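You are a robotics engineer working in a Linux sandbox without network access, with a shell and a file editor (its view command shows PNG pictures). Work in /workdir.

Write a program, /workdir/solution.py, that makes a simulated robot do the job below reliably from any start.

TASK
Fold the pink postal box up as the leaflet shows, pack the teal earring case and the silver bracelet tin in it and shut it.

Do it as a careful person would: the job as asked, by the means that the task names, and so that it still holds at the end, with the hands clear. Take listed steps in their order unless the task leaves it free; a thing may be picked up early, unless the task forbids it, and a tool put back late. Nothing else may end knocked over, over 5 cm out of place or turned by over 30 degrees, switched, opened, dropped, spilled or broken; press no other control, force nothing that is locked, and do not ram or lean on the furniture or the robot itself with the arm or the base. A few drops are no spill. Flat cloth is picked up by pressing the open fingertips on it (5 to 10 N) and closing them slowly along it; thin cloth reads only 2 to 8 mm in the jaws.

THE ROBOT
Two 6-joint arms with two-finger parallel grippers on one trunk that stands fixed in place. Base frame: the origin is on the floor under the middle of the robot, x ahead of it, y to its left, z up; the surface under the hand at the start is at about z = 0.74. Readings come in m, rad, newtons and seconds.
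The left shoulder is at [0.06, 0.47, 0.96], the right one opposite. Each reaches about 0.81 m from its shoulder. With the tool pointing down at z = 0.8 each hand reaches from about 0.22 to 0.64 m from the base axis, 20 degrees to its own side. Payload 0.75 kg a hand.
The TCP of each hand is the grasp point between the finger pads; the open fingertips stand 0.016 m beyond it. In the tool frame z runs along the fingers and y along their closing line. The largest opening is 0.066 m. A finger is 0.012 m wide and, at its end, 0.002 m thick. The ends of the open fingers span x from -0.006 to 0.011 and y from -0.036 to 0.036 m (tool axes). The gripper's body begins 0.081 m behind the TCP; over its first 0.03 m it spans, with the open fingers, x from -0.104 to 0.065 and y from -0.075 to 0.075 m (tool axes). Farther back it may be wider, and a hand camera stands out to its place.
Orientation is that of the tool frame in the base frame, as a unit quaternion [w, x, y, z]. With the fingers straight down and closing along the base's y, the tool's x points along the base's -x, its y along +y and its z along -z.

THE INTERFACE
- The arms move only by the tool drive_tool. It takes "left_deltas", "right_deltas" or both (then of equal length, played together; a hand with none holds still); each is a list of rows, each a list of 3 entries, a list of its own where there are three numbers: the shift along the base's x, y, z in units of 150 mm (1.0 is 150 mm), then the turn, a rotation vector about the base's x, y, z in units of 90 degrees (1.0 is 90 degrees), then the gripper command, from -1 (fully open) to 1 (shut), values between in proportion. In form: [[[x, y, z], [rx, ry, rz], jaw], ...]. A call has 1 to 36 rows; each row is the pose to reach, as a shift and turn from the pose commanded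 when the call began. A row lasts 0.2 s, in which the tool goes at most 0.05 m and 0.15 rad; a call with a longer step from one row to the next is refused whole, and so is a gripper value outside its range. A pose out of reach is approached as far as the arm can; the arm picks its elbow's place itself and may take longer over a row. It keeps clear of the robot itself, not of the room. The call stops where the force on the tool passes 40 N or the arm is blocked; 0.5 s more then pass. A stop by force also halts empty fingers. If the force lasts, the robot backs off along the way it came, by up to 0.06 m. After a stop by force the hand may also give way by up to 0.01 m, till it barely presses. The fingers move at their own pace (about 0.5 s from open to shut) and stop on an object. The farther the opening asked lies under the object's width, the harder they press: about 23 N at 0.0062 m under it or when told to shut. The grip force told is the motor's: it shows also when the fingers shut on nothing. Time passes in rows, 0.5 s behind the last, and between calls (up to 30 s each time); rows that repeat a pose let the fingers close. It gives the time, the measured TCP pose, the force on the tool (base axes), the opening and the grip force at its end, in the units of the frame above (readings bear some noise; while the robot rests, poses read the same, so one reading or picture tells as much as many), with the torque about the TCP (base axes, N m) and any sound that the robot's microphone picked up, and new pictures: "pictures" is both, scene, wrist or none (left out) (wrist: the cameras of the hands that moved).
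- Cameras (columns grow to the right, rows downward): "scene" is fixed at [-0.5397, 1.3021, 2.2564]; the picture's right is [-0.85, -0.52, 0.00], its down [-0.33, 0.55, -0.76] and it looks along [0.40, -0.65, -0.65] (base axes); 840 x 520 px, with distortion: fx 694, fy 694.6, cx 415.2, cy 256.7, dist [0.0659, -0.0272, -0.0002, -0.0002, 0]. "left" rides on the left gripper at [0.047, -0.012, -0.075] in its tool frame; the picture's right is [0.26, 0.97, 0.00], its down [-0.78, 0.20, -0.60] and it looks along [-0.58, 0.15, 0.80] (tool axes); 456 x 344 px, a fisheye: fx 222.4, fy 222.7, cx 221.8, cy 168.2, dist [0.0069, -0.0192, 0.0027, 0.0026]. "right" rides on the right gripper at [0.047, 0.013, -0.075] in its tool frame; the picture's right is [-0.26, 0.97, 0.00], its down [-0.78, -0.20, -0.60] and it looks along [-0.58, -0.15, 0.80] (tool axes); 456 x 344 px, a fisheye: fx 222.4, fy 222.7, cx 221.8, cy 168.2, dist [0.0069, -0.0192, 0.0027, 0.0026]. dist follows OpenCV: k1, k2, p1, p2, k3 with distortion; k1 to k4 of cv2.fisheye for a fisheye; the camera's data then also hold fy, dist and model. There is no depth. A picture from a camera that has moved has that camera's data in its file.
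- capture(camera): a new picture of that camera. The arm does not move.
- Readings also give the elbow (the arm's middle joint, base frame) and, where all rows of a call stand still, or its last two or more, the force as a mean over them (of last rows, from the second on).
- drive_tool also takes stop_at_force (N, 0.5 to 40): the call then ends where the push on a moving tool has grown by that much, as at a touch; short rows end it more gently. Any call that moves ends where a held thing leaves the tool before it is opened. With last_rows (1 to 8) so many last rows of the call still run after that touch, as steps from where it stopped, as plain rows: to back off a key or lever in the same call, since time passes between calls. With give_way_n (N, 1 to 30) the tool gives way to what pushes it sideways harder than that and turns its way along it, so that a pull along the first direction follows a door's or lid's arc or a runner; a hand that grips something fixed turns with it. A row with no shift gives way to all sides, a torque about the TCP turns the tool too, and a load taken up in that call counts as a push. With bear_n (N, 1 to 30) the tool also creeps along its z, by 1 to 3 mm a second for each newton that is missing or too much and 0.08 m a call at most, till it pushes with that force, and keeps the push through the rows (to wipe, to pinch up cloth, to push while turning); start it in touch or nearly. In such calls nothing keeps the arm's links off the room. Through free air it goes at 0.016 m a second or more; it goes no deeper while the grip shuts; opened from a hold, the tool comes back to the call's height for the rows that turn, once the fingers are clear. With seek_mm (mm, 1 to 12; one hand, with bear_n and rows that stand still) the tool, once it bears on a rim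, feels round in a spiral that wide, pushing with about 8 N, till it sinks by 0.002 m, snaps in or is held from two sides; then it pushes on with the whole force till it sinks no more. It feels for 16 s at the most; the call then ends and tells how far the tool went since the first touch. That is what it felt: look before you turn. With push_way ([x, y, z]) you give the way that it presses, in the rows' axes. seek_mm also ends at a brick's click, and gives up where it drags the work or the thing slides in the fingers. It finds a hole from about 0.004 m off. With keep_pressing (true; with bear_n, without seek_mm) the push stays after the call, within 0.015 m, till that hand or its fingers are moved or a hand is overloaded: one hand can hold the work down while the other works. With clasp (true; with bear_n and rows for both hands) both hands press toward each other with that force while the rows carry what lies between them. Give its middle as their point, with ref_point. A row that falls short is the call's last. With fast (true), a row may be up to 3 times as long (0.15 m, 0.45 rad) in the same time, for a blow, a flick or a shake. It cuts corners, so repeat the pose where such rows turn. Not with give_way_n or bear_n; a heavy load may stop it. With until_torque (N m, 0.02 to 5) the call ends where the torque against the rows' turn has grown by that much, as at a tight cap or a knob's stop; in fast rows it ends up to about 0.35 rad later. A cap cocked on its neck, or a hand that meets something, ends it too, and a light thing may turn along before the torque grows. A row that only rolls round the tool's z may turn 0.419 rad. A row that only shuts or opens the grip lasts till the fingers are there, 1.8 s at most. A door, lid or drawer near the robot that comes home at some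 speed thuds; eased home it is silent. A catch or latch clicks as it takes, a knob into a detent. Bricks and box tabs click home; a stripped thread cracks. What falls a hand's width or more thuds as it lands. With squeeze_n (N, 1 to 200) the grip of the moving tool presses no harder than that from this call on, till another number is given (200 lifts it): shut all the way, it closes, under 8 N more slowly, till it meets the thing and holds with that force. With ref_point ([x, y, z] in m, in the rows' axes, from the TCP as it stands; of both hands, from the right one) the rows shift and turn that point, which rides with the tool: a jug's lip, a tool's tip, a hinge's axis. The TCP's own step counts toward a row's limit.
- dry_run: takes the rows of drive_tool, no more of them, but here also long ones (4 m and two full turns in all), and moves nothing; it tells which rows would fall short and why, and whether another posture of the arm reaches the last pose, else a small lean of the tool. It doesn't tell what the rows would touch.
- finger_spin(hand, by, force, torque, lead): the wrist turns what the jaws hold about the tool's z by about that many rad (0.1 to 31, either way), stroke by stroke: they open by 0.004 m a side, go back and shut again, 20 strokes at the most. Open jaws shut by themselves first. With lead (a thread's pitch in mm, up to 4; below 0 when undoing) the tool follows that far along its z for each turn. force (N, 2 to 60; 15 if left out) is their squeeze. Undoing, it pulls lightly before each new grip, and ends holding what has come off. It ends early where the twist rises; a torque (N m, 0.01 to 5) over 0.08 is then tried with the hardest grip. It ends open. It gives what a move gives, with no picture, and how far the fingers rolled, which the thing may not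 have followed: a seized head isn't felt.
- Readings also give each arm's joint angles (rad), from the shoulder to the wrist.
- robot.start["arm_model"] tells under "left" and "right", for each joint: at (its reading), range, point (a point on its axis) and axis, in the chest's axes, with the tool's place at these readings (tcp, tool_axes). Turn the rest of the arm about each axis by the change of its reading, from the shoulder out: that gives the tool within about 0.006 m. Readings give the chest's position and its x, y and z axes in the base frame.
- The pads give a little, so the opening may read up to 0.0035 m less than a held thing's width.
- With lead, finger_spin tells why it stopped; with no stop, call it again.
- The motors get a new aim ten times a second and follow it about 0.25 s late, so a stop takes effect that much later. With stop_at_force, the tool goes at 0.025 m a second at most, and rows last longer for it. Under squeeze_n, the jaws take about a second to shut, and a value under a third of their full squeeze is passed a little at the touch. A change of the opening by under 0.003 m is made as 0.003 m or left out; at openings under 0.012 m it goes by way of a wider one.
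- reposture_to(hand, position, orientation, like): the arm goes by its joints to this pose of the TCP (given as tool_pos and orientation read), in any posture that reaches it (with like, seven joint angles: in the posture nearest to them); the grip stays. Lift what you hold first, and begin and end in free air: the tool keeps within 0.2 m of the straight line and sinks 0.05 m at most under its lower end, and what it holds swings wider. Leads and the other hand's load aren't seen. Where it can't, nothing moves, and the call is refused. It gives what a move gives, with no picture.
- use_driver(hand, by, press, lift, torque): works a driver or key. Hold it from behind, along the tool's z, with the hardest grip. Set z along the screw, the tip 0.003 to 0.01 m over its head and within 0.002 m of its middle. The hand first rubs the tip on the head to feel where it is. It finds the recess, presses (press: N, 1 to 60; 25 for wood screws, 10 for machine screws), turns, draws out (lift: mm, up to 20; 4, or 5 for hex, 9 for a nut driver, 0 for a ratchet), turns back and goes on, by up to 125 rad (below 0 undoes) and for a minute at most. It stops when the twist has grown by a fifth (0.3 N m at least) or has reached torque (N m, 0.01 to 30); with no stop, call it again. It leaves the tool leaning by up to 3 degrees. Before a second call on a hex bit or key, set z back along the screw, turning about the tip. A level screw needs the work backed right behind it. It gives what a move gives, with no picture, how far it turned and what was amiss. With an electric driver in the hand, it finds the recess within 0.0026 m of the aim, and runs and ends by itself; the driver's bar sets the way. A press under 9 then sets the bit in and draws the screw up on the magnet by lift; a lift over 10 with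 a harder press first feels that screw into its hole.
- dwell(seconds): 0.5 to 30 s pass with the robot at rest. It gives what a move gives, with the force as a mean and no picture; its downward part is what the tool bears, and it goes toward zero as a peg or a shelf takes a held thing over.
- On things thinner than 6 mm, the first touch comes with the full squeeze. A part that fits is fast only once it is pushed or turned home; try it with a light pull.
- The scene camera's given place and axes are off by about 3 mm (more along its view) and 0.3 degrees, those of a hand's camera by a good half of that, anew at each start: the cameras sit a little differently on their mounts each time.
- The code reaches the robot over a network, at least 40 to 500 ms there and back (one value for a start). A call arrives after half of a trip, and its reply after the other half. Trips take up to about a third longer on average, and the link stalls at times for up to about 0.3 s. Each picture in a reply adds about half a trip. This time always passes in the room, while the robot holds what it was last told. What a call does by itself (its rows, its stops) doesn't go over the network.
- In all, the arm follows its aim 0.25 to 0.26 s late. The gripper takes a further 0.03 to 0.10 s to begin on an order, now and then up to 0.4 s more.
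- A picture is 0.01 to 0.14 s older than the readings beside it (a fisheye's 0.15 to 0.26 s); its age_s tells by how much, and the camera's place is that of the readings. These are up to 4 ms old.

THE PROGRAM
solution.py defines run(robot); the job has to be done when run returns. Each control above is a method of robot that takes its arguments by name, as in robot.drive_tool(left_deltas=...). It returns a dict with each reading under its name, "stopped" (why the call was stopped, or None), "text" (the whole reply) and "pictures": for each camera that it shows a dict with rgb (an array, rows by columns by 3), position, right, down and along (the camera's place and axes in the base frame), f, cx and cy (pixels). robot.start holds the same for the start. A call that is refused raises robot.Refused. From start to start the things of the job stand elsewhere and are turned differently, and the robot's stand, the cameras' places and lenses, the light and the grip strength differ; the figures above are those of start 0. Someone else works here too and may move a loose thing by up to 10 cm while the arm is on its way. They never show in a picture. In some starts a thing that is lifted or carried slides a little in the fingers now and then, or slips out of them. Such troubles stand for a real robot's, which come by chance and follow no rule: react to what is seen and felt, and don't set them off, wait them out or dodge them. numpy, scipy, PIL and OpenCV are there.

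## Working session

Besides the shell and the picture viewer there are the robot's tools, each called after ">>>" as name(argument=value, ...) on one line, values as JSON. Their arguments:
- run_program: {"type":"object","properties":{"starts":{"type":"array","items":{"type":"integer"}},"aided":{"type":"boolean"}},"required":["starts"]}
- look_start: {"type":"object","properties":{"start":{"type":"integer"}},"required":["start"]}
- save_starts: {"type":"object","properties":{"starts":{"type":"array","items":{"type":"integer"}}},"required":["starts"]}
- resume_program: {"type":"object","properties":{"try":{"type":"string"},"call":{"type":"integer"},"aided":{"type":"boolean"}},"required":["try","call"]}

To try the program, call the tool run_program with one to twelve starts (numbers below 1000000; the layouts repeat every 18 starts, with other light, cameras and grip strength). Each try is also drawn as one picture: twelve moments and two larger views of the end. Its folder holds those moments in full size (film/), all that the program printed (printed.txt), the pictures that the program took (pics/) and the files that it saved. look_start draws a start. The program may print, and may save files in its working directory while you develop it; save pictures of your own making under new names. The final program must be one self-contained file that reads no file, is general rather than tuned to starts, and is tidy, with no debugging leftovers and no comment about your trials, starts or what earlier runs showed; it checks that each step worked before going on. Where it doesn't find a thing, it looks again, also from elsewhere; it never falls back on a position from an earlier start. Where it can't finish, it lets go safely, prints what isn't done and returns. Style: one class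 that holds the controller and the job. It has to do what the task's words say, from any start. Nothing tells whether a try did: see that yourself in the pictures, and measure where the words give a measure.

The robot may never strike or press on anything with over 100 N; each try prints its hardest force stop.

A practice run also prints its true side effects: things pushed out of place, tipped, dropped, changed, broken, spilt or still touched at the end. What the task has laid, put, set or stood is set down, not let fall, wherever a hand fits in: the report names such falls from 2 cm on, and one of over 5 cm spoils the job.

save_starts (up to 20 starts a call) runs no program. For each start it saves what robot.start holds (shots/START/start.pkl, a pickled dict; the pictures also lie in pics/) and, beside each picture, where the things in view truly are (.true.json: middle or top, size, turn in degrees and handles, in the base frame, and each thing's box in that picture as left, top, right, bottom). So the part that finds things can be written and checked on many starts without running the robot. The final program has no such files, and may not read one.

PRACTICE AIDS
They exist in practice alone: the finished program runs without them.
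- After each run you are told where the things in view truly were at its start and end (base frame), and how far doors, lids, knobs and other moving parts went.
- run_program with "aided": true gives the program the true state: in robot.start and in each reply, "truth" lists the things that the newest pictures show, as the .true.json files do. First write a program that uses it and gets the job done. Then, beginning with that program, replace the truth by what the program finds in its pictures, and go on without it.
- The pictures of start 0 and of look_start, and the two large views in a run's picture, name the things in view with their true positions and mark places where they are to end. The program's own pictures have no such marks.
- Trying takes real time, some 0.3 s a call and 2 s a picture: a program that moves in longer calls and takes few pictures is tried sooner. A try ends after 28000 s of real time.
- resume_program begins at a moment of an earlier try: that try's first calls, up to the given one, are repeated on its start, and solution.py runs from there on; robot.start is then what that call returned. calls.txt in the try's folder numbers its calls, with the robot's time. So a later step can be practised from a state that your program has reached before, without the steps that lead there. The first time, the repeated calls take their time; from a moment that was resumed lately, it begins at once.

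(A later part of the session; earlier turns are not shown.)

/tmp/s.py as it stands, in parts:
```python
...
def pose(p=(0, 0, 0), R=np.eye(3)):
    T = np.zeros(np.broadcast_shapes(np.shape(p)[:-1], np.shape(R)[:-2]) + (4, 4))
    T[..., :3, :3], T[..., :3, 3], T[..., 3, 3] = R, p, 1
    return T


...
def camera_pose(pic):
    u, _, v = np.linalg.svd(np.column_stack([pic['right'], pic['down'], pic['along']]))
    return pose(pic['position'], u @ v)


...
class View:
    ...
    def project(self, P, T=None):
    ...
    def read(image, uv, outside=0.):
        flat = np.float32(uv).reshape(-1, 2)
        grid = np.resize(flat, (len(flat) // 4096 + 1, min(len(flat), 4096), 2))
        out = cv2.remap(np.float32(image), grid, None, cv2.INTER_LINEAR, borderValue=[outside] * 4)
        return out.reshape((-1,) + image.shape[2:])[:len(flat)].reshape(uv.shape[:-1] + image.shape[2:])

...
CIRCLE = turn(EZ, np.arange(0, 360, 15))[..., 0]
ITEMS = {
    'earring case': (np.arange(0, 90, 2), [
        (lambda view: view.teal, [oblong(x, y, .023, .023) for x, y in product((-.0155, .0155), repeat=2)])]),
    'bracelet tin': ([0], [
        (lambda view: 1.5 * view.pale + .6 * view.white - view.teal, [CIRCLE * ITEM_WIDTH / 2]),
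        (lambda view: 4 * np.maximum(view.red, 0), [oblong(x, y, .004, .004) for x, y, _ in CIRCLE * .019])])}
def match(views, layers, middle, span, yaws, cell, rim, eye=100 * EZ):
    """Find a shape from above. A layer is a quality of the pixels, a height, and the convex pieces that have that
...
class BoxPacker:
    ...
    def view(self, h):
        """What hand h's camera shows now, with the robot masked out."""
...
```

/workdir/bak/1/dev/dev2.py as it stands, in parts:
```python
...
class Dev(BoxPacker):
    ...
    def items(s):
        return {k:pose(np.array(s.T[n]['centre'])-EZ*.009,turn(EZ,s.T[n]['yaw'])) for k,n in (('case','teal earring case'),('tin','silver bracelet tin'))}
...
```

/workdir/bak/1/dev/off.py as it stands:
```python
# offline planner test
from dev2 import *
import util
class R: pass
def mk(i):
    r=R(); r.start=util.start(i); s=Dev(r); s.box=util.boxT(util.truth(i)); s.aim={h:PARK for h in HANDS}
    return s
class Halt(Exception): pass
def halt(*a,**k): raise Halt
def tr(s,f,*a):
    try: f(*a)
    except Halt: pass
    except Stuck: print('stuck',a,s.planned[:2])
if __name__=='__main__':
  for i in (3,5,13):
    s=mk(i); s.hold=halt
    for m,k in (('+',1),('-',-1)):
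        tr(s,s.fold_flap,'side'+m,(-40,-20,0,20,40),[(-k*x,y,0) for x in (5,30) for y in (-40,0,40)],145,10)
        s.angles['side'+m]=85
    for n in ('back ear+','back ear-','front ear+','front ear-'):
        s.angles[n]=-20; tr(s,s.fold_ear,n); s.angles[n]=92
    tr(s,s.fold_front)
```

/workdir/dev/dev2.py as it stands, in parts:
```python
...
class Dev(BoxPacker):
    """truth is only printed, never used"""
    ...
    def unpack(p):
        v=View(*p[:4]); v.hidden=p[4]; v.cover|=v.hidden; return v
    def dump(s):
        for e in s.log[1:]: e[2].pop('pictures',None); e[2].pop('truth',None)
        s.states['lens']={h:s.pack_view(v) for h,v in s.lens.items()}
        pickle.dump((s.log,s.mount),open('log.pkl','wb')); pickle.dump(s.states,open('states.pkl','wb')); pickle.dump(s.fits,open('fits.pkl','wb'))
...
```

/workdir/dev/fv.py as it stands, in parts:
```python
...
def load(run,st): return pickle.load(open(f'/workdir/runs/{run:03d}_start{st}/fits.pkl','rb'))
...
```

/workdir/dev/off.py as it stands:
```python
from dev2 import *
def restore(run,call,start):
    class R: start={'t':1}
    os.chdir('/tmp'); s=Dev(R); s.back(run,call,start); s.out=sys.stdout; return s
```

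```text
pressing the inner wall home: stopped in row 3 (left hand): the force on the tool passed its limit at 42 N (the readings are from after the stop) (hand on the other arm); the commanded pose is now the measured one
packing the bracelet tin: the bracelet tin is not to be seen
packing the bracelet tin: the bracelet tin is not to be seen
packing the bracelet tin: the bracelet tin is not to be seen
packing the bracelet tin: the bracelet tin is not to be seen
packing the bracelet tin: the bracelet tin is not to be seen
Given up: packing the bracelet tin did not work. Not done: packing the bracelet tin, shutting the lid

start 1019: the program ran to its end; ended at 1898 s after 567 calls; force stops 0; side effects: none; picture: runs/118_start1019/film.png
truly, at the start (base frame, m): pink postal box middle [0.357, 0.195, 0.741], turned -153.0 degrees; teal earring case middle [0.619, -0.093, 0.757], turned -139.0 degrees; pink postal box inside top [0.357, 0.194, 0.743], turned -153.0 degrees; silver bracelet tin middle [0.67, -0.167, 0.757], turned -145.0 degrees; pink postal box right side middle [0.254, 0.143, 0.741], turned to -0.0 degrees (shut 90.0, open 0.0); pink postal box back wall middle [0.398, 0.115, 0.741], turned to -0.0 degrees (shut 90.0, open 0.0); pink postal box right back ear middle [0.294, 0.065, 0.741], turned to 0.0 degrees (shut 90.0, open 0.0); pink postal box front wall middle [0.315, 0.276, 0.741], turned to -0.0 degrees (shut 90.0, open 0.0); pink postal box right front ear middle [0.214, 0.221, 0.741], turned to -0.0 degrees (shut 90.0, open 0.0); pink postal box wall top middle [0.301, 0.305, 0.741], turned to -0.0 degrees (shut 90.0, open 0.0); pink postal box lid middle [0.437, 0.039, 0.741], turned to -0.0 degrees (shut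 90.0, open 0.0); pink postal box left side middle [0.46, 0.248, 0.741], turned to -0.0 degrees (shut 90.0, open 0.0); pink postal box right lid wing middle [0.347, -0.011, 0.741], turned to 0.0 degrees (shut 90.0, open 0.0); pink postal box left back ear middle [0.499, 0.17, 0.741], turned to 0.0 degrees (shut 90.0, open 0.0); pink postal box inner wall middle [0.286, 0.334, 0.741], turned to -0.0 degrees (shut 90.0, open 0.0); pink postal box left front ear middle [0.42, 0.326, 0.741], turned to -0.0 degrees (shut 90.0, open 0.0)
truly, at the end (base frame, m): pink postal box inside top [0.338, 0.132, 0.743], turned -139.0 degrees; pink postal box wall top middle [0.298, 0.177, 0.801], turned to 73.6 degrees (shut 90.0, open 0.0); pink postal box front wall middle [0.296, 0.18, 0.771], turned to 89.8 degrees (shut 90.0, open 0.0); pink postal box inner wall middle [0.301, 0.174, 0.773], turned to 105.4 degrees (shut 90.0, open 0.0); pink postal box left side middle [0.402, 0.19, 0.771], turned to 89.9 degrees (shut 90.0, open 0.0); pink postal box lid flap middle [0.304, 0.171, 0.768], turned to 84.5 degrees (shut 90.0, open 0.0); pink postal box left lid wing middle [0.401, 0.182, 0.775], turned to 94.8 degrees (shut 90.0, open 0.0); pink postal box lid middle [0.341, 0.128, 0.796], turned to 95.3 degrees (shut 90.0, open 0.0); leaflet middle [0.65, 0.416, 0.873], turned -32.0 degrees
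truly, parts that move: pink postal box right side turns from 90 (shut) to 0 (open) degrees: -0 at the start, -0 to 153.9 on the way, 89.9 at the end; pink postal box back wall turns from 90 (shut) to 0 (open) degrees: -0 at the start, -1.1 to 90.5 on the way, 88.1 at the end; pink postal box right back ear turns from 90 (shut) to 0 (open) degrees: 0 at the start, -54.3 to 154.2 on the way, 89.5 at the end; pink postal box front wall turns from 90 (shut) to 0 (open) degrees: -0 at the start, -0.3 to 90.5 on the way, 89.8 at the end; pink postal box right front ear turns from 90 (shut) to 0 (open) degrees: -0 at the start, -54.4 to 154.9 on the way, 89.6 at the end; pink postal box wall top turns from 90 (shut) to 0 (open) degrees: -0 at the start, -0.1 to 84.5 on the way, 73.6 at the end; pink postal box lid turns from 90 (shut) to 0 (open) degrees: -0 at the start, -0.4 to 95.4 on the way, 95.3 at the end; pink postal box left side turns from 90 (shut) to 0 (open) degrees: -0 at the start, -0 to 158.7 on the way, 89.9 at the end
The box is folded, packed and shut.

start 1021: the program ran to its end; ended at 1986 s after 557 calls; force stops 0; side effects: none; picture: runs/118_start1021/film.png
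truly, at the start (base frame, m): pink postal box middle [0.318, 0.14, 0.741], turned -131.0 degrees; teal earring case middle [0.663, -0.146, 0.757], turned 71.0 degrees; pink postal box inside top [0.32, 0.139, 0.743], turned -131.0 degrees; silver bracelet tin middle [0.581, -0.108, 0.757], turned 65.0 degrees; pink postal box left side middle [0.394, 0.228, 0.741], turned to -0.0 degrees (shut 90.0, open 0.0); pink postal box left front ear middle [0.327, 0.285, 0.741], turned to -0.0 degrees (shut 90.0, open 0.0); pink postal box front wall middle [0.25, 0.199, 0.741], turned to -0.0 degrees (shut 90.0, open 0.0); pink postal box wall top middle [0.225, 0.221, 0.741], turned to -0.0 degrees (shut 90.0, open 0.0); pink postal box left back ear middle [0.46, 0.17, 0.741], turned to 0.0 degrees (shut 90.0, open 0.0); pink postal box inner wall middle [0.201, 0.241, 0.741], turned to -0.0 degrees (shut 90.0, open 0.0); pink postal box back wall middle [0.387, 0.081, 0.741], turned to -0.0 degrees (shut 90.0, open 0.0); pink postal box right side middle [0.243, 0.053, 0.741], turned to -0.0 degrees (shut 90.0, open 0.0); pink postal box right front ear middle [0.177, 0.11, 0.741], turned to -0.0 degrees (shut 90.0, open 0.0); pink postal box left lid wing middle [0.521, 0.101, 0.741], turned to 0.0 degrees (shut 90.0, open 0.0); pink postal box lid middle [0.452, 0.025, 0.741], turned to -0.0 degrees (shut 90.0, open 0.0); leaflet middle [0.638, 0.293, 0.873], turned -57.0 degrees
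truly, at the end (base frame, m): pink postal box inside top [0.365, 0.035, 0.743], turned -143.0 degrees; pink postal box wall top middle [0.329, 0.084, 0.8], turned to 87.6 degrees (shut 90.0, open 0.0); leaflet middle [0.638, 0.293, 0.873], turned -57.0 degrees
truly, parts that move: pink postal box left side turns from 90 (shut) to 0 (open) degrees: -0 at the start, -0 to 154.2 on the way, 89.8 at the end; pink postal box left front ear turns from 90 (shut) to 0 (open) degrees: -0 at the start, -56.7 to 152 on the way, 89.6 at the end; pink postal box front wall turns from 90 (shut) to 0 (open) degrees: -0 at the start, -0.1 to 90.5 on the way, 89.6 at the end; pink postal box wall top turns from 90 (shut) to 0 (open) degrees: -0 at the start, -0 to 97.5 on the way, 87.6 at the end; pink postal box left back ear turns from 90 (shut) to 0 (open) degrees: 0 at the start, -56.7 to 154.8 on the way, 89.5 at the end; pink postal box inner wall turns from 90 (shut) to 0 (open) degrees: -0 at the start, -0 to 109.6 on the way, 92.6 at the end; pink postal box back wall turns from 90 (shut) to 0 (open) degrees: -0 at the start, -1 to 90.5 on the way, 88 at the end; pink postal box right side turns from 90 (shut) to 0 (open) degrees: -0 at the start, -0 to 150 on the way, 90.2 at the end
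pressing the inner wall home: the arm fell short
locking the inner wall: the hand does not get to its place
The box is folded, packed and shut.

start 1022: the program ran to its end; ended at 1701 s after 500 calls; force stops 0; side effects: none; picture: runs/118_start1022/film.png
truly, at the start (base frame, m): pink postal box middle [0.341, 0.102, 0.741], turned -156.0 degrees; teal earring case middle [0.666, -0.165, 0.757], turned 180.0 degrees; pink postal box inside top [0.342, 0.101, 0.743], turned -156.0 degrees; silver bracelet tin middle [0.656, -0.255, 0.757], turned 174.0 degrees; pink postal box front wall middle [0.303, 0.185, 0.741], turned to -0.0 degrees (shut 90.0, open 0.0); pink postal box wall top middle [0.29, 0.214, 0.741], turned to -0.0 degrees (shut 90.0, open 0.0); pink postal box left side middle [0.446, 0.15, 0.741], turned to -0.0 degrees (shut 90.0, open 0.0); pink postal box inner wall middle [0.277, 0.243, 0.741], turned to -0.0 degrees (shut 90.0, open 0.0); pink postal box right side middle [0.236, 0.054, 0.741], turned to -0.0 degrees (shut 90.0, open 0.0); pink postal box left front ear middle [0.41, 0.23, 0.741], turned to -0.0 degrees (shut 90.0, open 0.0); pink postal box back wall middle [0.378, 0.02, 0.741], turned to -0.0 degrees (shut 90.0, open 0.0); pink postal box right front ear middle [0.199, 0.134, 0.741], turned to -0.0 degrees (shut 90.0, open 0.0); pink postal box left back ear middle [0.482, 0.07, 0.741], turned to 0.0 degrees (shut 90.0, open 0.0); pink postal box right back ear middle [0.272, -0.025, 0.741], turned to 0.0 degrees (shut 90.0, open 0.0); pink postal box right lid wing middle [0.322, -0.103, 0.741], turned to 0.0 degrees (shut 90.0, open 0.0); pink postal box lid flap middle [0.447, -0.132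, 0.741], turned to -0.0 degrees (shut 90.0, open 0.0)
truly, at the end (base frame, m): pink postal box middle [0.397, -0.021, 0.741], turned 15.0 degrees; pink postal box inside top [0.397, -0.02, 0.743], turned 15.0 degrees; leaflet middle [0.572, 0.36, 0.873], turned -41.0 degrees
truly, parts that move: pink postal box front wall turns from 90 (shut) to 0 (open) degrees: -0 at the start, -0.1 to 90.4 on the way, 89.5 at the end; pink postal box wall top turns from 90 (shut) to 0 (open) degrees: -0 at the start, -0 to 98.2 on the way, 86.6 at the end; pink postal box left side turns from 90 (shut) to 0 (open) degrees: -0 at the start, -0 to 156.8 on the way, 89.9 at the end; pink postal box inner wall turns from 90 (shut) to 0 (open) degrees: -0 at the start, -0 to 109.5 on the way, 92.7 at the end; pink postal box right side turns from 90 (shut) to 0 (open) degrees: -0 at the start, -0 to 155.5 on the way, 89.8 at the end; pink postal box left front ear turns from 90 (shut) to 0 (open) degrees: -0 at the start, -63.9 to 153.5 on the way, 89.6 at the end; pink postal box back wall turns from 90 (shut) to 0 (open) degrees: -0 at the start, -0.9 to 90.5 on the way, 88 at the end; pink postal box right front ear turns from 90 (shut) to 0 (open) degrees: -0 at the start, -59.8 to 153.1 on the way, 89.6 at the end
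The box is folded, packed and shut.

start 1024: the program ran to its end; ended at 1845 s after 554 calls; force stops 0; side effects: none; picture: runs/118_start1024/film.png
truly, at the start (base frame, m): pink postal box middle [0.349, 0.157, 0.741], turned -136.0 degrees; teal earring case middle [0.57, -0.121, 0.757], turned -69.0 degrees; pink postal box inside top [0.35, 0.156, 0.743], turned -136.0 degrees; silver bracelet tin middle [0.657, -0.098, 0.757], turned -75.0 degrees; pink postal box right lid wing middle [0.4, -0.043, 0.741], turned to 0.0 degrees (shut 90.0, open 0.0); pink postal box left side middle [0.433, 0.238, 0.741], turned to -0.0 degrees (shut 90.0, open 0.0); pink postal box front wall middle [0.286, 0.223, 0.741], turned to -0.0 degrees (shut 90.0, open 0.0); pink postal box back wall middle [0.412, 0.092, 0.741], turned to -0.0 degrees (shut 90.0, open 0.0); pink postal box right back ear middle [0.327, 0.014, 0.741], turned to 0.0 degrees (shut 90.0, open 0.0); pink postal box left front ear middle [0.372, 0.301, 0.741], turned to -0.0 degrees (shut 90.0, open 0.0); pink postal box left back ear middle [0.493, 0.174, 0.741], turned to 0.0 degrees (shut 90.0, open 0.0); pink postal box wall top middle [0.264, 0.246, 0.741], turned to -0.0 degrees (shut 90.0, open 0.0); pink postal box lid flap middle [0.528, -0.028, 0.741], turned to -0.0 degrees (shut 90.0, open 0.0); pink postal box right side middle [0.266, 0.077, 0.741], turned to -0.0 degrees (shut 90.0, open 0.0); pink postal box lid middle [0.472, 0.03, 0.741], turned to -0.0 degrees (shut 90.0, open 0.0); pink postal box inner wall middle [0.242, 0.269, 0.741], turned to -0.0 degrees (shut 90.0, open 0.0)
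truly, at the end (base frame, m): pink postal box middle [0.337, 0.094, 0.741], turned -27.0 degrees; pink postal box inside top [0.338, 0.096, 0.743], turned -27.0 degrees; pink postal box left back ear middle [0.313, 0.172, 0.77], turned to 89.5 degrees (shut 90.0, open 0.0); pink postal box back wall middle [0.366, 0.15, 0.771], turned to 88.0 degrees (shut 90.0, open 0.0); pink postal box left lid wing middle [0.269, 0.136, 0.775], turned to 96.3 degrees (shut 90.0, open 0.0); pink postal box left side middle [0.26, 0.134, 0.771], turned to 90.0 degrees (shut 90.0, open 0.0); pink postal box lid middle [0.34, 0.1, 0.796], turned to 95.2 degrees (shut 90.0, open 0.0); pink postal box right back ear middle [0.414, 0.12, 0.771], turned to 89.5 degrees (shut 90.0, open 0.0)
truly, parts that move: pink postal box right lid wing turns from 90 (shut) to 0 (open) degrees: 0 at the start, -2 to 172 on the way, 102.1 at the end; pink postal box left side turns from 90 (shut) to 0 (open) degrees: -0 at the start, -0 to 158.5 on the way, 90 at the end; pink postal box front wall turns from 90 (shut) to 0 (open) degrees: -0 at the start, -0.2 to 90.5 on the way, 89.6 at the end; pink postal box back wall turns from 90 (shut) to 0 (open) degrees: -0 at the start, -0.9 to 90.5 on the way, 88 at the end; pink postal box right back ear turns from 90 (shut) to 0 (open) degrees: 0 at the start, -60.9 to 154.2 on the way, 89.5 at the end; pink postal box left front ear turns from 90 (shut) to 0 (open) degrees: -0 at the start, -69.7 to 155 on the way, 89.6 at the end; pink postal box left back ear turns from 90 (shut) to 0 (open) degrees: 0 at the start, -69.7 to 155.6 on the way, 89.5 at the end; pink postal box wall top turns from 90 (shut) to 0 (open) degrees: -0 at the start, -0.2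 to 97.5 on the way, 87.4 at the end
The box is folded, packed and shut.

start 1025: the program ran to its end; ended at 1949 s after 590 calls; force stops 2, the hardest at 40 N; side effects: none; picture: runs/118_start1025/film.png
truly, at the start (base frame, m): pink postal box middle [0.305, 0.269, 0.741], turned -158.0 degrees; teal earring case middle [0.579, -0.133, 0.757], turned -24.0 degrees; pink postal box inside top [0.306, 0.267, 0.743], turned -158.0 degrees; silver bracelet tin middle [0.625, -0.055, 0.757], turned -30.0 degrees; pink postal box back wall middle [0.339, 0.185, 0.741], turned to -0.0 degrees (shut 90.0, open 0.0); pink postal box left back ear middle [0.445, 0.231, 0.741], turned to 0.0 degrees (shut 90.0, open 0.0); pink postal box lid middle [0.372, 0.106, 0.741], turned to -0.0 degrees (shut 90.0, open 0.0); pink postal box left side middle [0.412, 0.313, 0.741], turned to -0.0 degrees (shut 90.0, open 0.0); pink postal box left lid wing middle [0.468, 0.142, 0.741], turned to 0.0 degrees (shut 90.0, open 0.0); pink postal box right back ear middle [0.231, 0.144, 0.741], turned to 0.0 degrees (shut 90.0, open 0.0); pink postal box right side middle [0.198, 0.225, 0.741], turned to -0.0 degrees (shut 90.0, open 0.0); pink postal box front wall middle [0.271, 0.353, 0.741], turned to -0.0 degrees (shut 90.0, open 0.0); pink postal box right lid wing middle [0.278, 0.064, 0.741], turned to 0.0 degrees (shut 90.0, open 0.0); pink postal box left front ear middle [0.379, 0.394, 0.741], turned to -0.0 degrees (shut 90.0, open 0.0); pink postal box lid flap middle [0.403, 0.031, 0.741], turned to -0.0 degrees (shut 90.0, open 0.0); pink postal box wall top middle [0.258, 0.383, 0.741], turned to -0.0 degrees (shut 90.0, open 0.0)
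truly, at the end (base frame, m): pink postal box inside top [0.304, 0.117, 0.743], turned -148.0 degrees; leaflet middle [0.53, 0.446, 0.873], turned -32.0 degrees; pink postal box wall top middle [0.272, 0.169, 0.8], turned to 87.6 degrees (shut 90.0, open 0.0); pink postal box front wall middle [0.27, 0.171, 0.771], turned to 89.5 degrees (shut 90.0, open 0.0); pink postal box inner wall middle [0.274, 0.165, 0.771], turned to 91.7 degrees (shut 90.0, open 0.0); pink postal box lid flap middle [0.276, 0.161, 0.769], turned to 84.8 degrees (shut 90.0, open 0.0); pink postal box left side middle [0.376, 0.165, 0.771], turned to 90.1 degrees (shut 90.0, open 0.0); pink postal box left lid wing middle [0.373, 0.157, 0.776], turned to 95.8 degrees (shut 90.0, open 0.0); pink postal box lid middle [0.307, 0.113, 0.796], turned to 95.0 degrees (shut 90.0, open 0.0)
truly, parts that move: pink postal box back wall turns from 90 (shut) to 0 (open) degrees: -0 at the start, -1 to 90.5 on the way, 88 at the end; pink postal box left back ear turns from 90 (shut) to 0 (open) degrees: 0 at the start, -63.9 to 155.2 on the way, 89.5 at the end; pink postal box lid turns from 90 (shut) to 0 (open) degrees: -0 at the start, -0.6 to 95.3 on the way, 95 at the end; pink postal box left side turns from 90 (shut) to 0 (open) degrees: -0 at the start, -0 to 156.8 on the way, 90.1 at the end; pink postal box left lid wing turns from 90 (shut) to 0 (open) degrees: 0 at the start, 0 to 168.8 on the way, 95.8 at the end; pink postal box right back ear turns from 90 (shut) to 0 (open) degrees: 0 at the start, -38.2 to 152.7 on the way, 89.5 at the end; pink postal box right side turns from 90 (shut) to 0 (open) degrees: -0 at the start, -0 to 149.6 on the way, 89.8 at the end; pink postal box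 front wall turns from 90 (shut) to 0 (open) degrees: -0 at the start, -0.1 to 90.5 on the way, 89.5 at the end
raising a side: stopped in row 4 (left hand): the force on the tool passed its limit at 40 N (the readings are from after the stop); the commanded pose is now the measured one
locking the inner wall: stopped in row 4 (left hand): the force on the tool passed its limit at 40 N (the readings are from after the stop); the commanded pose is now the measured one
The box is folded, packed and shut.
```

```bash
cd /workdir; cp solution.py bak/solution_118.py; ls runs/118_start1018/; ls runs/118_start1018/pics | tail -90 | tr '\n' ' '; tail -75 runs/118_start1018/calls.txt | cut -c1-120 | head -30; cat dev/sh.py
```

```text
calls.txt
film
film.png
pics
printed.txt
solution.py
506_right.json 506_right.png 507_right.json 507_right.png 510_right.json 510_right.png 511_right.json 511_right.png 512_right.json 512_right.png 514_right.json 514_right.png 515_right.json 515_right.png 525_left.json 525_left.png 526_right.json 526_right.png 527_right.json 527_right.png 528_right.json 528_right.png 529_right.json 529_right.png 531_right.json 531_right.png 532_right.json 532_right.png 535_right.json 535_right.png 536_right.json 536_right.png 537_right.json 537_right.png 539_right.json 539_right.png 540_right.json 540_right.png 549_left.json 549_left.png 550_right.json 550_right.png 551_right.json 551_right.png 552_right.json 552_right.png 553_right.json 553_right.png 555_right.json 555_right.png 556_right.json 556_right.png 559_right.json 559_right.png 560_right.json 560_right.png 561_right.json 561_right.png 563_right.json 563_right.png 564_right.json 564_right.png 574_left.json 574_left.png 575_right.json 575_right.png 576_right.json 576_right.png 577_right.json 577_right.png 578_right.json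 578_right.png 579_right.json 579_right.png 581_right.json 581_right.png 584_right.json 584_right.png 585_right.json 585_right.png 586_right.json 586_right.png 588_right.json 588_right.png 589_right.json 589_right.png 598_left.json 598_left.png 599_right.json 599_right.png 472 1729.1 s drive_tool
473 1734.7 s drive_tool
474 1737.7 s drive_tool
475 1746.4 s drive_tool
476 1751.8 s drive_tool
477 1756.1 s drive_tool
478 1759.4 s drive_tool
479 1768.0 s drive_tool
480 1770.2 s drive_tool
481 1776.8 s drive_tool
482 1778.4 s reposture_to
483 1779.5 s reposture_to
484 1782.7 s drive_tool
485 1786.1 s drive_tool
486 1787.3 s reposture_to
487 1788.5 s reposture_to
488 1794.6 s drive_tool
489 1799.1 s drive_tool
490 1799.6 s capture
491 1800.3 s capture
492 1807.7 s drive_tool
493 1810.5 s drive_tool
494 1813.4 s drive_tool
495 1822.1 s drive_tool
496 1827.7 s drive_tool
497 1830.8 s drive_tool
498 1839.6 s drive_tool
499 1845.0 s drive_tool
500 1849.2 s drive_tool
501 1852.5 s drive_tool
import sys,cv2,numpy as np,util
ims=[]
for f in sys.argv[2:]:
    im=cv2.imread(f)[...,::-1].copy(); im=cv2.resize(im,(456,344)); cv2.putText(im,f.split('/')[-1][:-4],(4,16),0,.55,(255,255,0),1,cv2.LINE_AA); ims.append(im)
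util.sheet('viz',ims,cols=int(sys.argv[1]),scale=.8)
```

View /workdir/runs/118_start1018/film.png

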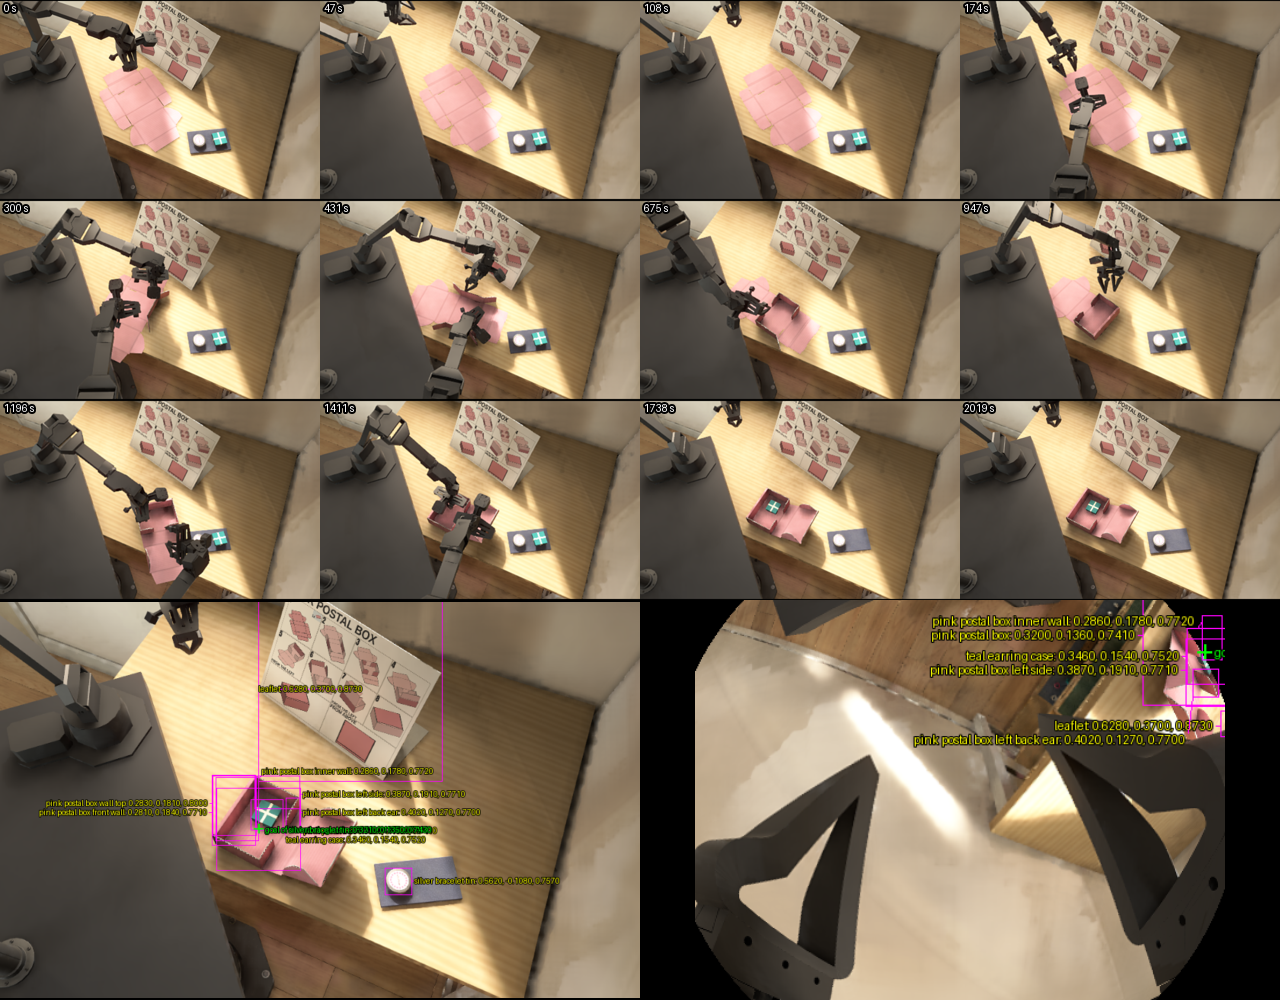

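```bash
cd /workdir/dev && P=../runs/118_start1018/pics; python3 sh.py 4 $P/502_right.png $P/503_right.png $P/504_right.png $P/506_right.png $P/507_right.png $P/510_right.png $P/511_right.png $P/512_right.png 2>&1 | tail -3; ls $P | grep png | sed -n '/^4[5-9]/p;/^50/p' | tr '\n' ' '; ls /workdir/pics/viz.png /workdir/dev/pics/viz.png
```

```text
452_left.png 453_right.png 454_right.png 456_right.png 464_right.png 473_left.png 476_left.png 477_right.png 478_right.png 479_right.png 480_right.png 482_right.png 483_right.png 485_right.png 486_right.png 487_right.png 490_right.png 491_right.png 500_left.png 501_right.png 502_right.png 503_right.png 504_right.png 506_right.png 507_right.png /workdir/pics/viz.pngls: cannot access '/workdir/dev/pics/viz.png': No such file or directory
```

View /workdir/pics/viz.png

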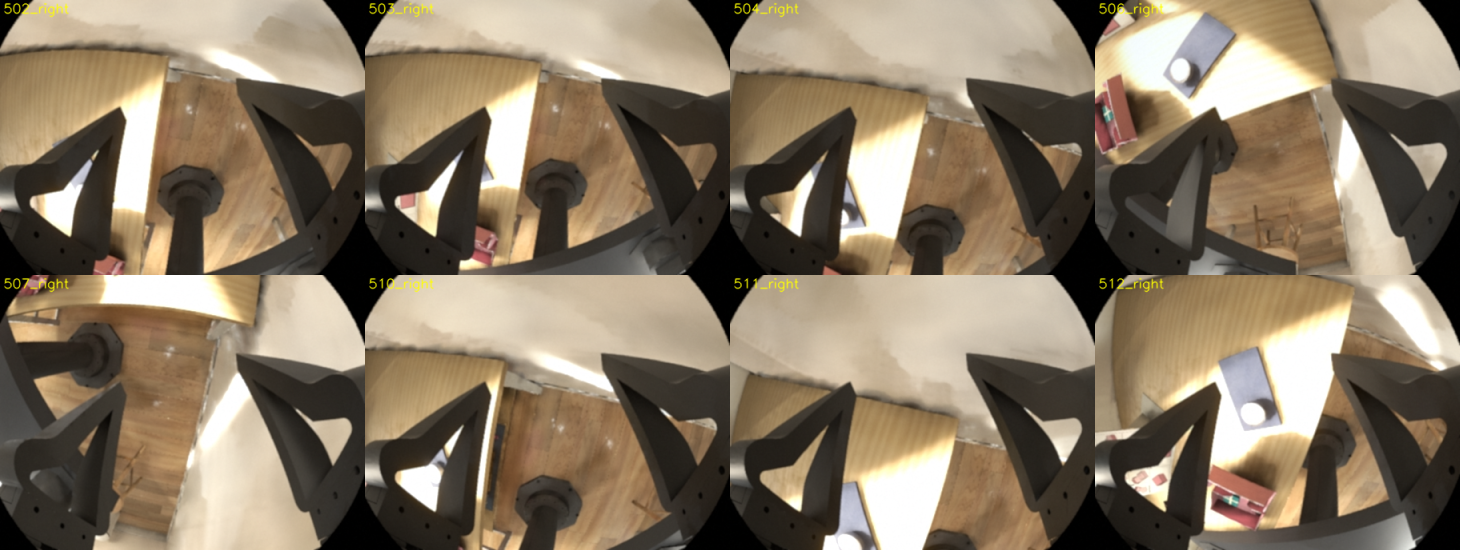

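```bash
cd /workdir/dev && P=../runs/118_start1018/pics; python3 sh.py 3 $P/454_right.png $P/456_right.png $P/477_right.png $P/478_right.png $P/479_right.png $P/480_right.png 2>&1 | tail -3; ls /workdir/dev | tr '\n' ' '; cat it.py
```

```text
__pycache__ _all.py a1.py a2.py a3.py a4.py a5.py a6.py a7.py a8.py assemble.py base0.py ck.py core.py dev2.py dev_solution.py devbase.py e1.py e2.py ed.py ev.py ew.py f1.py f2.py f3.py f4.py fit0.py fo.py fs.py fv.py i1.py it.py jt.py kin.py land.pkl layouts.pkl lk.py off.py ov.py p1.py pb.py pl.py pq.py q.py q2.py s1.py s2.py s3.py s4.py sh.py sviews.pkl t1.py t2.py t3.py t4.py tg.py tin.py tin2.py tl.py tq.py tr.py trace.py un.py unused.py util.py viz.py w1.py w2.py xl.py from off import *
import re
for f in sorted(sum([glob.glob(f'/workdir/runs/{int(r):03d}_start*') for r in sys.argv[1:]],[])):
    st=pickle.load(open(f+'/states.pkl','rb')); ks=sorted(k for k in st if k!='lens'); S=pickle.loads(st[ks[-1]]); D=open(f+'/detail.txt').read().splitlines()
    if not S.get('packed'): continue
    sh=[int(re.search(r'#(\d+)',l)[1]) for l in D if l.startswith('== shut')]
    if not sh: continue
    S0=pickle.loads(st[sh[0]]); tr=[apply(inv(S0['tpose']),S0['T'][n]['centre'])[:2]*1e3 for n in('teal earring case','silver bracelet tin')]
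    print(f[14:],*[f'{fmt(T[:2,3]*1e3)}({fmt(t)})' for T,t in zip(S['packed'].values(),tr)],[' '.join(l.split()[2:5]) for l in D if l.startswith('pack ')],'w',round(S0['tang']['wing-']),round(S0['tang']['wing+']),*re.findall(r'(?:back|lid)=\S+',[l for l in D if 'inspect' in l][-1]))
```

View /workdir/pics/viz.png

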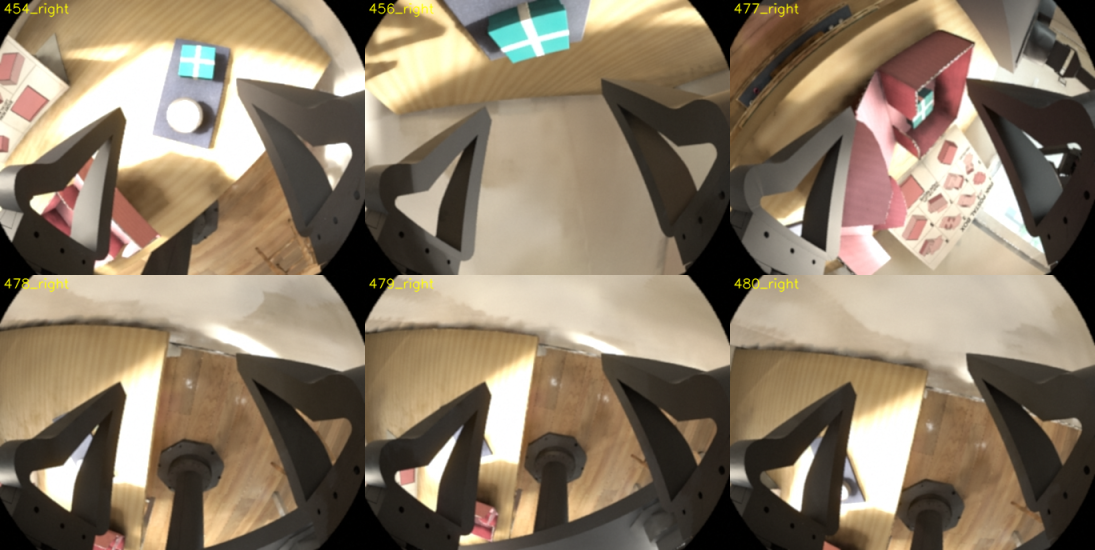

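```bash
cd /workdir/dev && cat off.py tin2.py | head -60; cat ../runs/118_start1018/pics/454_right.json; ls ../runs | wc -l; du -sh ../runs; df -h /workdir | tail -1
```

```text
from dev2 import *
def restore(run,call,start):
    class R: start={'t':1}
    os.chdir('/tmp'); s=Dev(R); s.back(run,call,start); s.out=sys.stdout; return s
from tin import *
disc=[CIRCLE*ITEM_WIDTH/2]; dots=[oblong(x, y, .004, .004) for x, y, _ in CIRCLE * .019]
V={'old':[(lambda v:1.5*v.pale,disc),(lambda v:4*v.red,dots)],
 'clip':[(lambda v:1.5*v.pale-v.teal,disc),(lambda v:4*np.maximum(v.red,0),dots)],
 'neutral':[(lambda v:1.5*v.pale-v.teal+np.exp(-(v.blue/.15)**2-(v.red/.2)**2)*np.clip(v.pale/.2,0,1)*.6,disc),(lambda v:4*np.maximum(v.red,0),dots)],
 'white':[(lambda v:1.5*v.pale-v.teal+.6*np.clip(v.pic['rgb'].min(-1)/np.percentile(v.pic['rgb'].min(-1),99.9)*8-7,0,1),disc),(lambda v:4*np.maximum(v.red,0),dots)],
}
T=sorted([f for f in S if f['ok']],key=lambda f:f['contrast']); F=[f for f in S if not f['ok']]
R={k:([],[]) for k in V}
for f in T[:30]+T[30::10]+F:
    v=Dev.unpack(f['views'][0]); c=np.array(f['truth']['centre']); top=c[2]+.009
    for k,looks in V.items():
        X=pose(f['T'][:3,3])
        for reach,cell in ((.3,.002),(.014,.0008)): X,con=match([v],[(q,top,p) for q,p in looks],X[:2,3],reach,[0],cell,.004)
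        R[k][int(np.abs(X[:2,3]-c[:2]).max()>.016)].append(round(float(con),2))
for k,(a,b) in R.items(): print(k,len(a),sorted(a)[:14],len(b),sorted(b)[::-1][:8])
{"position": [0.5411, -0.1344, 1.0442], "right": [-0.0153, -0.9927, -0.1203], "down": [-0.9995, 0.012, 0.0287], "along": [-0.0271, 0.1207, -0.9924], "f": 222.4, "cx": 221.8, "cy": 168.2, "fy": 222.7, "dist": [0.0069, -0.0192, 0.0027, 0.0026], "model": "fisheye", "age_s": 0.187}233
14G	../runs
/dev/vda        252G   16G   66G  19% /
```

```bash
cd /workdir/dev && cat tin.py; cat > tin3.py <<'EOF'
"""collect all tin sightings of the dev runs"""
from dev2 import *
S=[]
for d in sorted(glob.glob('/workdir/runs/*_start*')):
    if int(d.split('/')[-1][:3])<70 or not os.path.exists(d+'/fits.pkl'): continue
    try: F=pickle.load(open(d+'/fits.pkl','rb'))
    except Exception as e: continue
    for f in F:
        if f['what']=='locate' and f.get('truth'):
            f['run']=d.split('/')[-1]; S.append(f)
pickle.dump(S,open('/tmp/loc.pkl','wb'))
for n in ITEMS:
    A=[f for f in S if f['name']==n]; ok=[np.abs(f['T'][:2,3]-f['truth']['centre'][:2]).max()<.016 for f in A]
    print(n,len(A),sum(ok),len({f['run'].split('_')[1] for f in A}))
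    print([(f['run'],f['n'],round(float(f['contrast']),2)) for f,o in zip(A,ok) if not o])
EOF
python3 tin3.py
```

```text
from dev2 import *
import util
if not os.path.exists('/tmp/tins.pkl'):
    S=[]
    for d in sorted(glob.glob('../runs/08[0-9]_*')+glob.glob('../runs/09[0-9]_*')+glob.glob('../runs/1[0-9][0-9]_*')):
        if os.path.exists(d+'/fits.pkl'):
            S+=[dict(f,run=d[8:]) for f in pickle.load(open(d+'/fits.pkl','rb')) if f['what']=='locate' and 'tin' in f['name'] and f['truth']]
    pickle.dump(S,open('/tmp/tins.pkl','wb'))
S=pickle.load(open('/tmp/tins.pkl','rb'))
for f in S: f['ok']=np.abs(f['T'][:2,3]-f['truth']['centre'][:2]).max()<.016
def crop(f):
    v=Dev.unpack(f['views'][0]); im=v.pic['rgb'].copy(); U=v.project(apply(f['T'],CIRCLE*.028+EZ*.022)); c=U.mean(0); r=max(12,2.2*np.abs(U-c).max())
    for uv in U[::3]: cv2.circle(im,(int(uv[0]),int(uv[1])),0,(0,255,0),-1)
    im=cv2.warpAffine(im,np.array([[60/r,0,60-c[0]*60/r],[0,60/r,60-c[1]*60/r]]),(120,120))
    cv2.putText(im,f"{f['contrast']:.2f}",(2,12),0,.45,(255,255,0),1); return im
if __name__=='__main__':
    T=sorted([f for f in S if f['ok']],key=lambda f:f['contrast']); F=sorted([f for f in S if not f['ok']],key=lambda f:-f['contrast'])
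    ims=[crop(f) for f in T[:18]+T[18::17][:9]+F[:18]]
    cv2.imwrite('../pics/viz.png',np.vstack([np.hstack(ims[i:i+9]) for i in range(0,45,9)])[...,::-1])
earring case 275 274 80
[('085_start31', 503, 0.34)]
bracelet tin 386 358 80
[('087_start20', 387, 0.11), ('087_start23', 466, 0.19), ('087_start29', 472, 0.18), ('089_start19', 449, 0.14), ('089_start22', 447, 0.23), ('089_start24', 437, 0.31), ('089_start25', 490, 0.14), ('090_start30', 452, 0.11), ('090_start32', 427, 0.22), ('090_start33', 428, 0.31), ('090_start34', 494, 0.1), ('090_start35', 443, 0.22), ('091_start26', 383, 0.21), ('091_start36', 384, 0.14), ('091_start38', 467, 0.17), ('091_start39', 442, 0.13), ('091_start49', 436, 0.34), ('093_start100', 458, 0.31), ('093_start122', 541, 0.15), ('093_start51', 458, 0.34), ('093_start76', 444, 0.27), ('101_start40', 437, 0.23), ('101_start42', 489, 0.2), ('101_start46', 440, 0.28), ('101_start48', 436, 0.25), ('101_start50', 450, 0.23), ('101_start52', 458, 0.18), ('101_start53', 471, 0.27)]
```

```bash
cd /workdir/dev && cat > tin4.py <<'EOF'
from dev2 import *
import json
S=[f for f in pickle.load(open('/tmp/loc.pkl','rb')) if 'tin' in f['name']]
def relit(f,seed):
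    """a sun patch: strips of the desk plane are brighter"""
    pic,T,h,q,hid=f['views'][0]
    if seed is None: return Dev.unpack(f['views'][0])
    r=np.random.default_rng(seed); H,W=hid.shape; v,u=np.indices((H,W)); m=np.ones((H,W),np.float32)
    for _ in range(3):
        a=r.uniform(0,2*np.pi); m*=np.clip(((u-W/2)*np.cos(a)+(v-H*.3)*np.sin(a)+r.uniform(20,130))/8,0,1)
    g=1+m*r.uniform(.5,1.2)
    return Dev.unpack((dict(pic,rgb=np.uint8(np.clip(pic['rgb']*g[...,None],0,255))),T,h,q,hid))
def real(run,n,h,centre):
    d=glob.glob(f'/workdir/runs/{run}')[0]; pic=json.load(open(f'{d}/pics/{n}_{h}.json')); pic['rgb']=cv2.imread(f'{d}/pics/{n}_{h}.png')[...,::-1].copy()
    hid=[f for f in S if f['views'][0][2]==h][0]['views'][0][4]
    return dict(views=[(pic,camera_pose(pic),h,None,hid)],truth=dict(centre=centre),T=pose(centre),run=run,n=n,tol=.05)
R=[real('118_start1018',n,'right',[.562,-.108,.757]) for n in (454,506,512)]
def rimmap(v,P,rs=(.0245,.0315),scale=.15):
    uv=[v.project(P[...,None,:]+CIRCLE*r) for r in rs]
    (a,ha),(b,hb)=(np.moveaxis(v.read(np.dstack([v.pale,1-v.hidden]),x),-1,0) for x in uv)
    w=ha*hb
    return (np.tanh((a-b)/scale)*w).sum(-1)/(w.sum(-1)*.8+.2*24)
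def old(v,c,top,span=.3):
    X=pose(c)
    for reach,cell in ((span,.002),(.014,.0008)): X,con=match([v],[(q,top,p) for q,p in ITEMS['bracelet tin'][1]],X[:2,3],reach,[0],cell,.004)
    return X[:2,3],con
def rim_only(v,c,top,span=.3):
    g=np.stack(np.meshgrid(*[m+np.arange(-span,span,.003) for m in c[:2]],[top],indexing='ij'),-1)[:,:,0]
    s=rimmap(v,g); i=np.unravel_index(s.argmax(),s.shape); return g[i][:2],s[i]
if __name__=='__main__':
    for f in R:
        v=relit(f,None); c=np.array(f['truth']['centre']); top=c[2]+.009
        t=time.time(); p,con=old(v,c,top); p2,con2=rim_only(v,c,top)
        print(f['n'],p-c[:2],round(con,2),rimmap(v,np.r_[p,top]).round(2),'|',p2-c[:2],con2.round(2),old(v,np.r_[p2,0],top,.01),time.time()-t)
    out={}
    for i,f in enumerate(S[::4]):
        for seed in (None,i):
            v=relit(f,seed); c=np.array(f['truth']['centre']); top=c[2]+.009
            p,con=old(v,c,top); p2,con2=rim_only(v,c,top); pt,cont=old(v,c,top,.01)
            out.setdefault(seed is None,[]).append((np.abs(p-c[:2]).max()<.016,con,rimmap(v,np.r_[p,top]),np.abs(p2-c[:2]).max()<.016,con2,cont,rimmap(v,np.r_[pt,top])))
    for k,a in out.items():
        a=np.array(a,float); ok,ok2=a[:,0]>0,a[:,3]>0
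        print('plain' if k else 'sun',len(a),'old ok',ok.sum(),'con',np.sort(a[ok,1])[:8],'rim at it',np.sort(a[ok,2])[:12]); print('  false',a[~ok][:,[1,2,5,6]].round(2).tolist())
        print('  rim ok',ok2.sum(),np.sort(a[ok2,4])[:8],'false',np.sort(a[~ok2,4]))
EOF
time python3 tin4.py
```

```text
454 [ 0.001 -0.004] 0.4 0.97 | [ 0.    -0.003] 0.96 (array([ 0.563, -0.112]), np.float32(0.39933583)) 0.4145519733428955
506 [ 0.001 -0.013] 0.33 0.9 | [ 0.003 -0.012] 0.92 (array([ 0.564, -0.121]), np.float32(0.3310694)) 0.3036539554595947
512 [ 0.003 -0.012] 0.3 0.9 | [ 0.003 -0.012] 0.9 (array([ 0.564, -0.12 ]), np.float32(0.30212617)) 0.31143879890441895
plain 97 old ok 91 con [0.233 0.482 0.538 0.546 0.546 0.605 0.639 0.64 ] rim at it [0.559 0.707 0.849 0.908 0.916 0.922 0.923 0.925 0.941 0.95  0.956 0.969]
  false [[0.22, 0.63, 0.0, 0.0], [0.2, 0.36, 0.12, 0.58], [0.17, 0.3, 0.0, 0.0], [0.19, 0.49, 0.03, 0.12], [0.28, 0.54, 0.0, 0.0], [0.19, 0.33, 0.0, 0.0]]
  rim ok 91 [0.662 0.846 0.919 0.94  0.972 0.98  0.984 0.984] false [0.529 0.582 0.596 0.614 0.631 0.71 ]
sun 97 old ok 87 con [0.246 0.357 0.357 0.358 0.377 0.377 0.409 0.46 ] rim at it [0.52  0.558 0.7   0.723 0.746 0.778 0.838 0.9   0.903 0.926 0.929 0.929]
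  false [[0.18, 0.63, 0.0, 0.0], [0.2, 0.47, 0.12, 0.65], [0.16, 0.3, 0.0, 0.0], [0.24, 0.33, 0.21, 0.56], [0.23, 0.03, 0.16, 0.51], [0.31, 0.57, 0.05, 0.12], [0.22, 0.35, 0.18, 0.33], [0.27, 0.54, 0.0, 0.0], [0.22, 0.26, 0.0, 0.0], [0.3, 0.45, 0.29, 0.51]]
  rim ok 86 [0.662 0.717 0.752 0.781 0.835 0.925 0.949 0.95 ] false [0.422 0.582 0.582 0.596 0.626 0.631 0.633 0.644 0.655 0.683 0.713]
real	1m8.984s
user	1m3.572s
sys	0m4.131s
```

```bash
cd /workdir/dev && cat > tin5.py <<'EOF'
from tin4 import *
def mt(view, top, middle, span, cell, k=.15, red=2., radii=((.0245,.0315),(.0265,.0295))):
    steps = np.arange(-span, span + cell / 2, cell)
    grid = np.array(list(product(middle[0] + steps, middle[1] + steps, [top])))
    def drop(quality, inner, outer):
        a, b = (view.read(np.dstack([quality, 1 - view.hidden]), view.project(grid[:, None] + CIRCLE * r)) for r in (inner, outer))
        seen = a[..., 1] * b[..., 1]
        return (np.tanh(a[..., 0] - b[..., 0]) * seen).sum(1) / (.8 * seen.sum(1) + .2 * len(CIRCLE))
    score = sum(drop(view.pale / k, *r) for r in radii) / len(radii)
    if red: score = score + .25*(drop(np.maximum(view.red,0)*red*5, .019, .0245)+drop(np.maximum(view.red,0)*red*5, .019, .0135))
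    return grid[score.argmax()], score.max()
def new(v,c,top,span=.3,**k):
    for reach,cell in ((span,.003),(.014,.0008)): c,s=mt(v,top,c,reach,cell,**k)
    return c[:2],s
if __name__=='__main__':
    V={'rim':dict(red=0),'red':dict(red=2),'red k.3':dict(red=2,k=.3)}
    for f in R:
        v=relit(f,None); c=np.array(f['truth']['centre']); top=c[2]+.009
        print(f['n'],*[(fmt((p-c[:2])*1e3),round(float(s),2)) for k in V.values() for p,s in [new(v,c+[.045,-.012,0],top,**k)]],old(v,c+[.045,-.012,0],top))
    out={}
    for i,f in enumerate(S[int(sys.argv[1])::8]):
        for seed in (None,i):
            v=relit(f,seed); c=np.array(f['truth']['centre']); top=c[2]+.009
            for name,k in V.items():
                p,s=new(v,c,top,**k); out.setdefault((name,seed is None),[]).append((np.abs(p-c[:2]).max()<.016,s,np.linalg.norm(p-f['T'][:2,3])*1e3))
    for k,a in out.items():
        a=np.array(a,float); ok=a[:,0]>0
        print(k,len(a),'ok',ok.sum(),np.sort(a[ok,1])[:6].round(2),'false',np.sort(a[~ok,1]).round(2),'vs old mm',np.percentile(a[ok,2],[50,90,100]).round(1))
EOF
(python3 tin5.py 0 > /tmp/o0 &  python3 tin5.py 3 > /tmp/o1; wait; cat /tmp/o0; tail -6 /tmp/o1)
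```

```text
454 ('2,-3', 0.91) ('2,-3', 0.88) ('2,-3', 0.7) (array([ 0.563, -0.112]), np.float32(0.39921033))
506 ('2,-13', 0.82) ('2,-13', 0.78) ('2,-12', 0.58) (array([ 0.564, -0.121]), np.float32(0.3310694))
512 ('3,-10', 0.82) ('3,-10', 0.81) ('3,-10', 0.6) (array([ 0.564, -0.12 ]), np.float32(0.30212617))
('rim', True) 49 ok 45 [0.82 0.93 0.98 0.98 0.98 0.98] false [0.44 0.55 0.56 0.57] vs old mm [0.7 1.3 2.2]
('red', True) 49 ok 46 [0.61 0.67 1.05 1.07 1.11 1.13] false [0.45 0.56 0.56] vs old mm [  0.5   1.1 375.9]
('red k.3', True) 49 ok 45 [0.52 0.93 0.98 0.99 1.07 1.09] false [0.35 0.43 0.44 0.48] vs old mm [0.4 0.8 1.1]
('rim', False) 49 ok 45 [0.62 0.81 0.89 0.89 0.9  0.91] false [0.47 0.56 0.57 0.59] vs old mm [0.7 1.2 1.7]
('red', False) 49 ok 45 [0.54 0.87 0.89 0.9  0.9  0.91] false [0.49 0.56 0.56 0.65] vs old mm [0.7 1.7 2.2]
('red k.3', False) 49 ok 45 [0.46 0.66 0.71 0.72 0.73 0.73] false [0.4  0.43 0.44 0.51] vs old mm [0.7 1.2 1.4]
('rim', True) 48 ok 45 [0.78 0.88 0.91 0.94 0.97 0.97] false [0.51 0.55 0.6 ] vs old mm [0.6 1.3 2.8]
('red', True) 48 ok 45 [0.73 0.83 0.98 1.   1.04 1.05] false [0.51 0.57 0.6 ] vs old mm [0.6 1.  5.3]
('red k.3', True) 48 ok 45 [0.56 0.62 0.82 0.92 0.97 0.98] false [0.44 0.46 0.48] vs old mm [0.4 1.  5.3]
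('rim', False) 48 ok 44 [0.67 0.73 0.74 0.76 0.78 0.83] false [0.48 0.56 0.6  0.69] vs old mm [0.6 1.1 2.8]
('red', False) 48 ok 44 [0.67 0.73 0.76 0.78 0.83 0.83] false [0.5  0.57 0.69 0.72] vs old mm [0.9 1.7 5.3]
('red k.3', False) 48 ok 44 [0.51 0.51 0.57 0.62 0.63 0.68] false [0.45 0.46 0.53 0.57] vs old mm [0.7 1.3 5.3]
```

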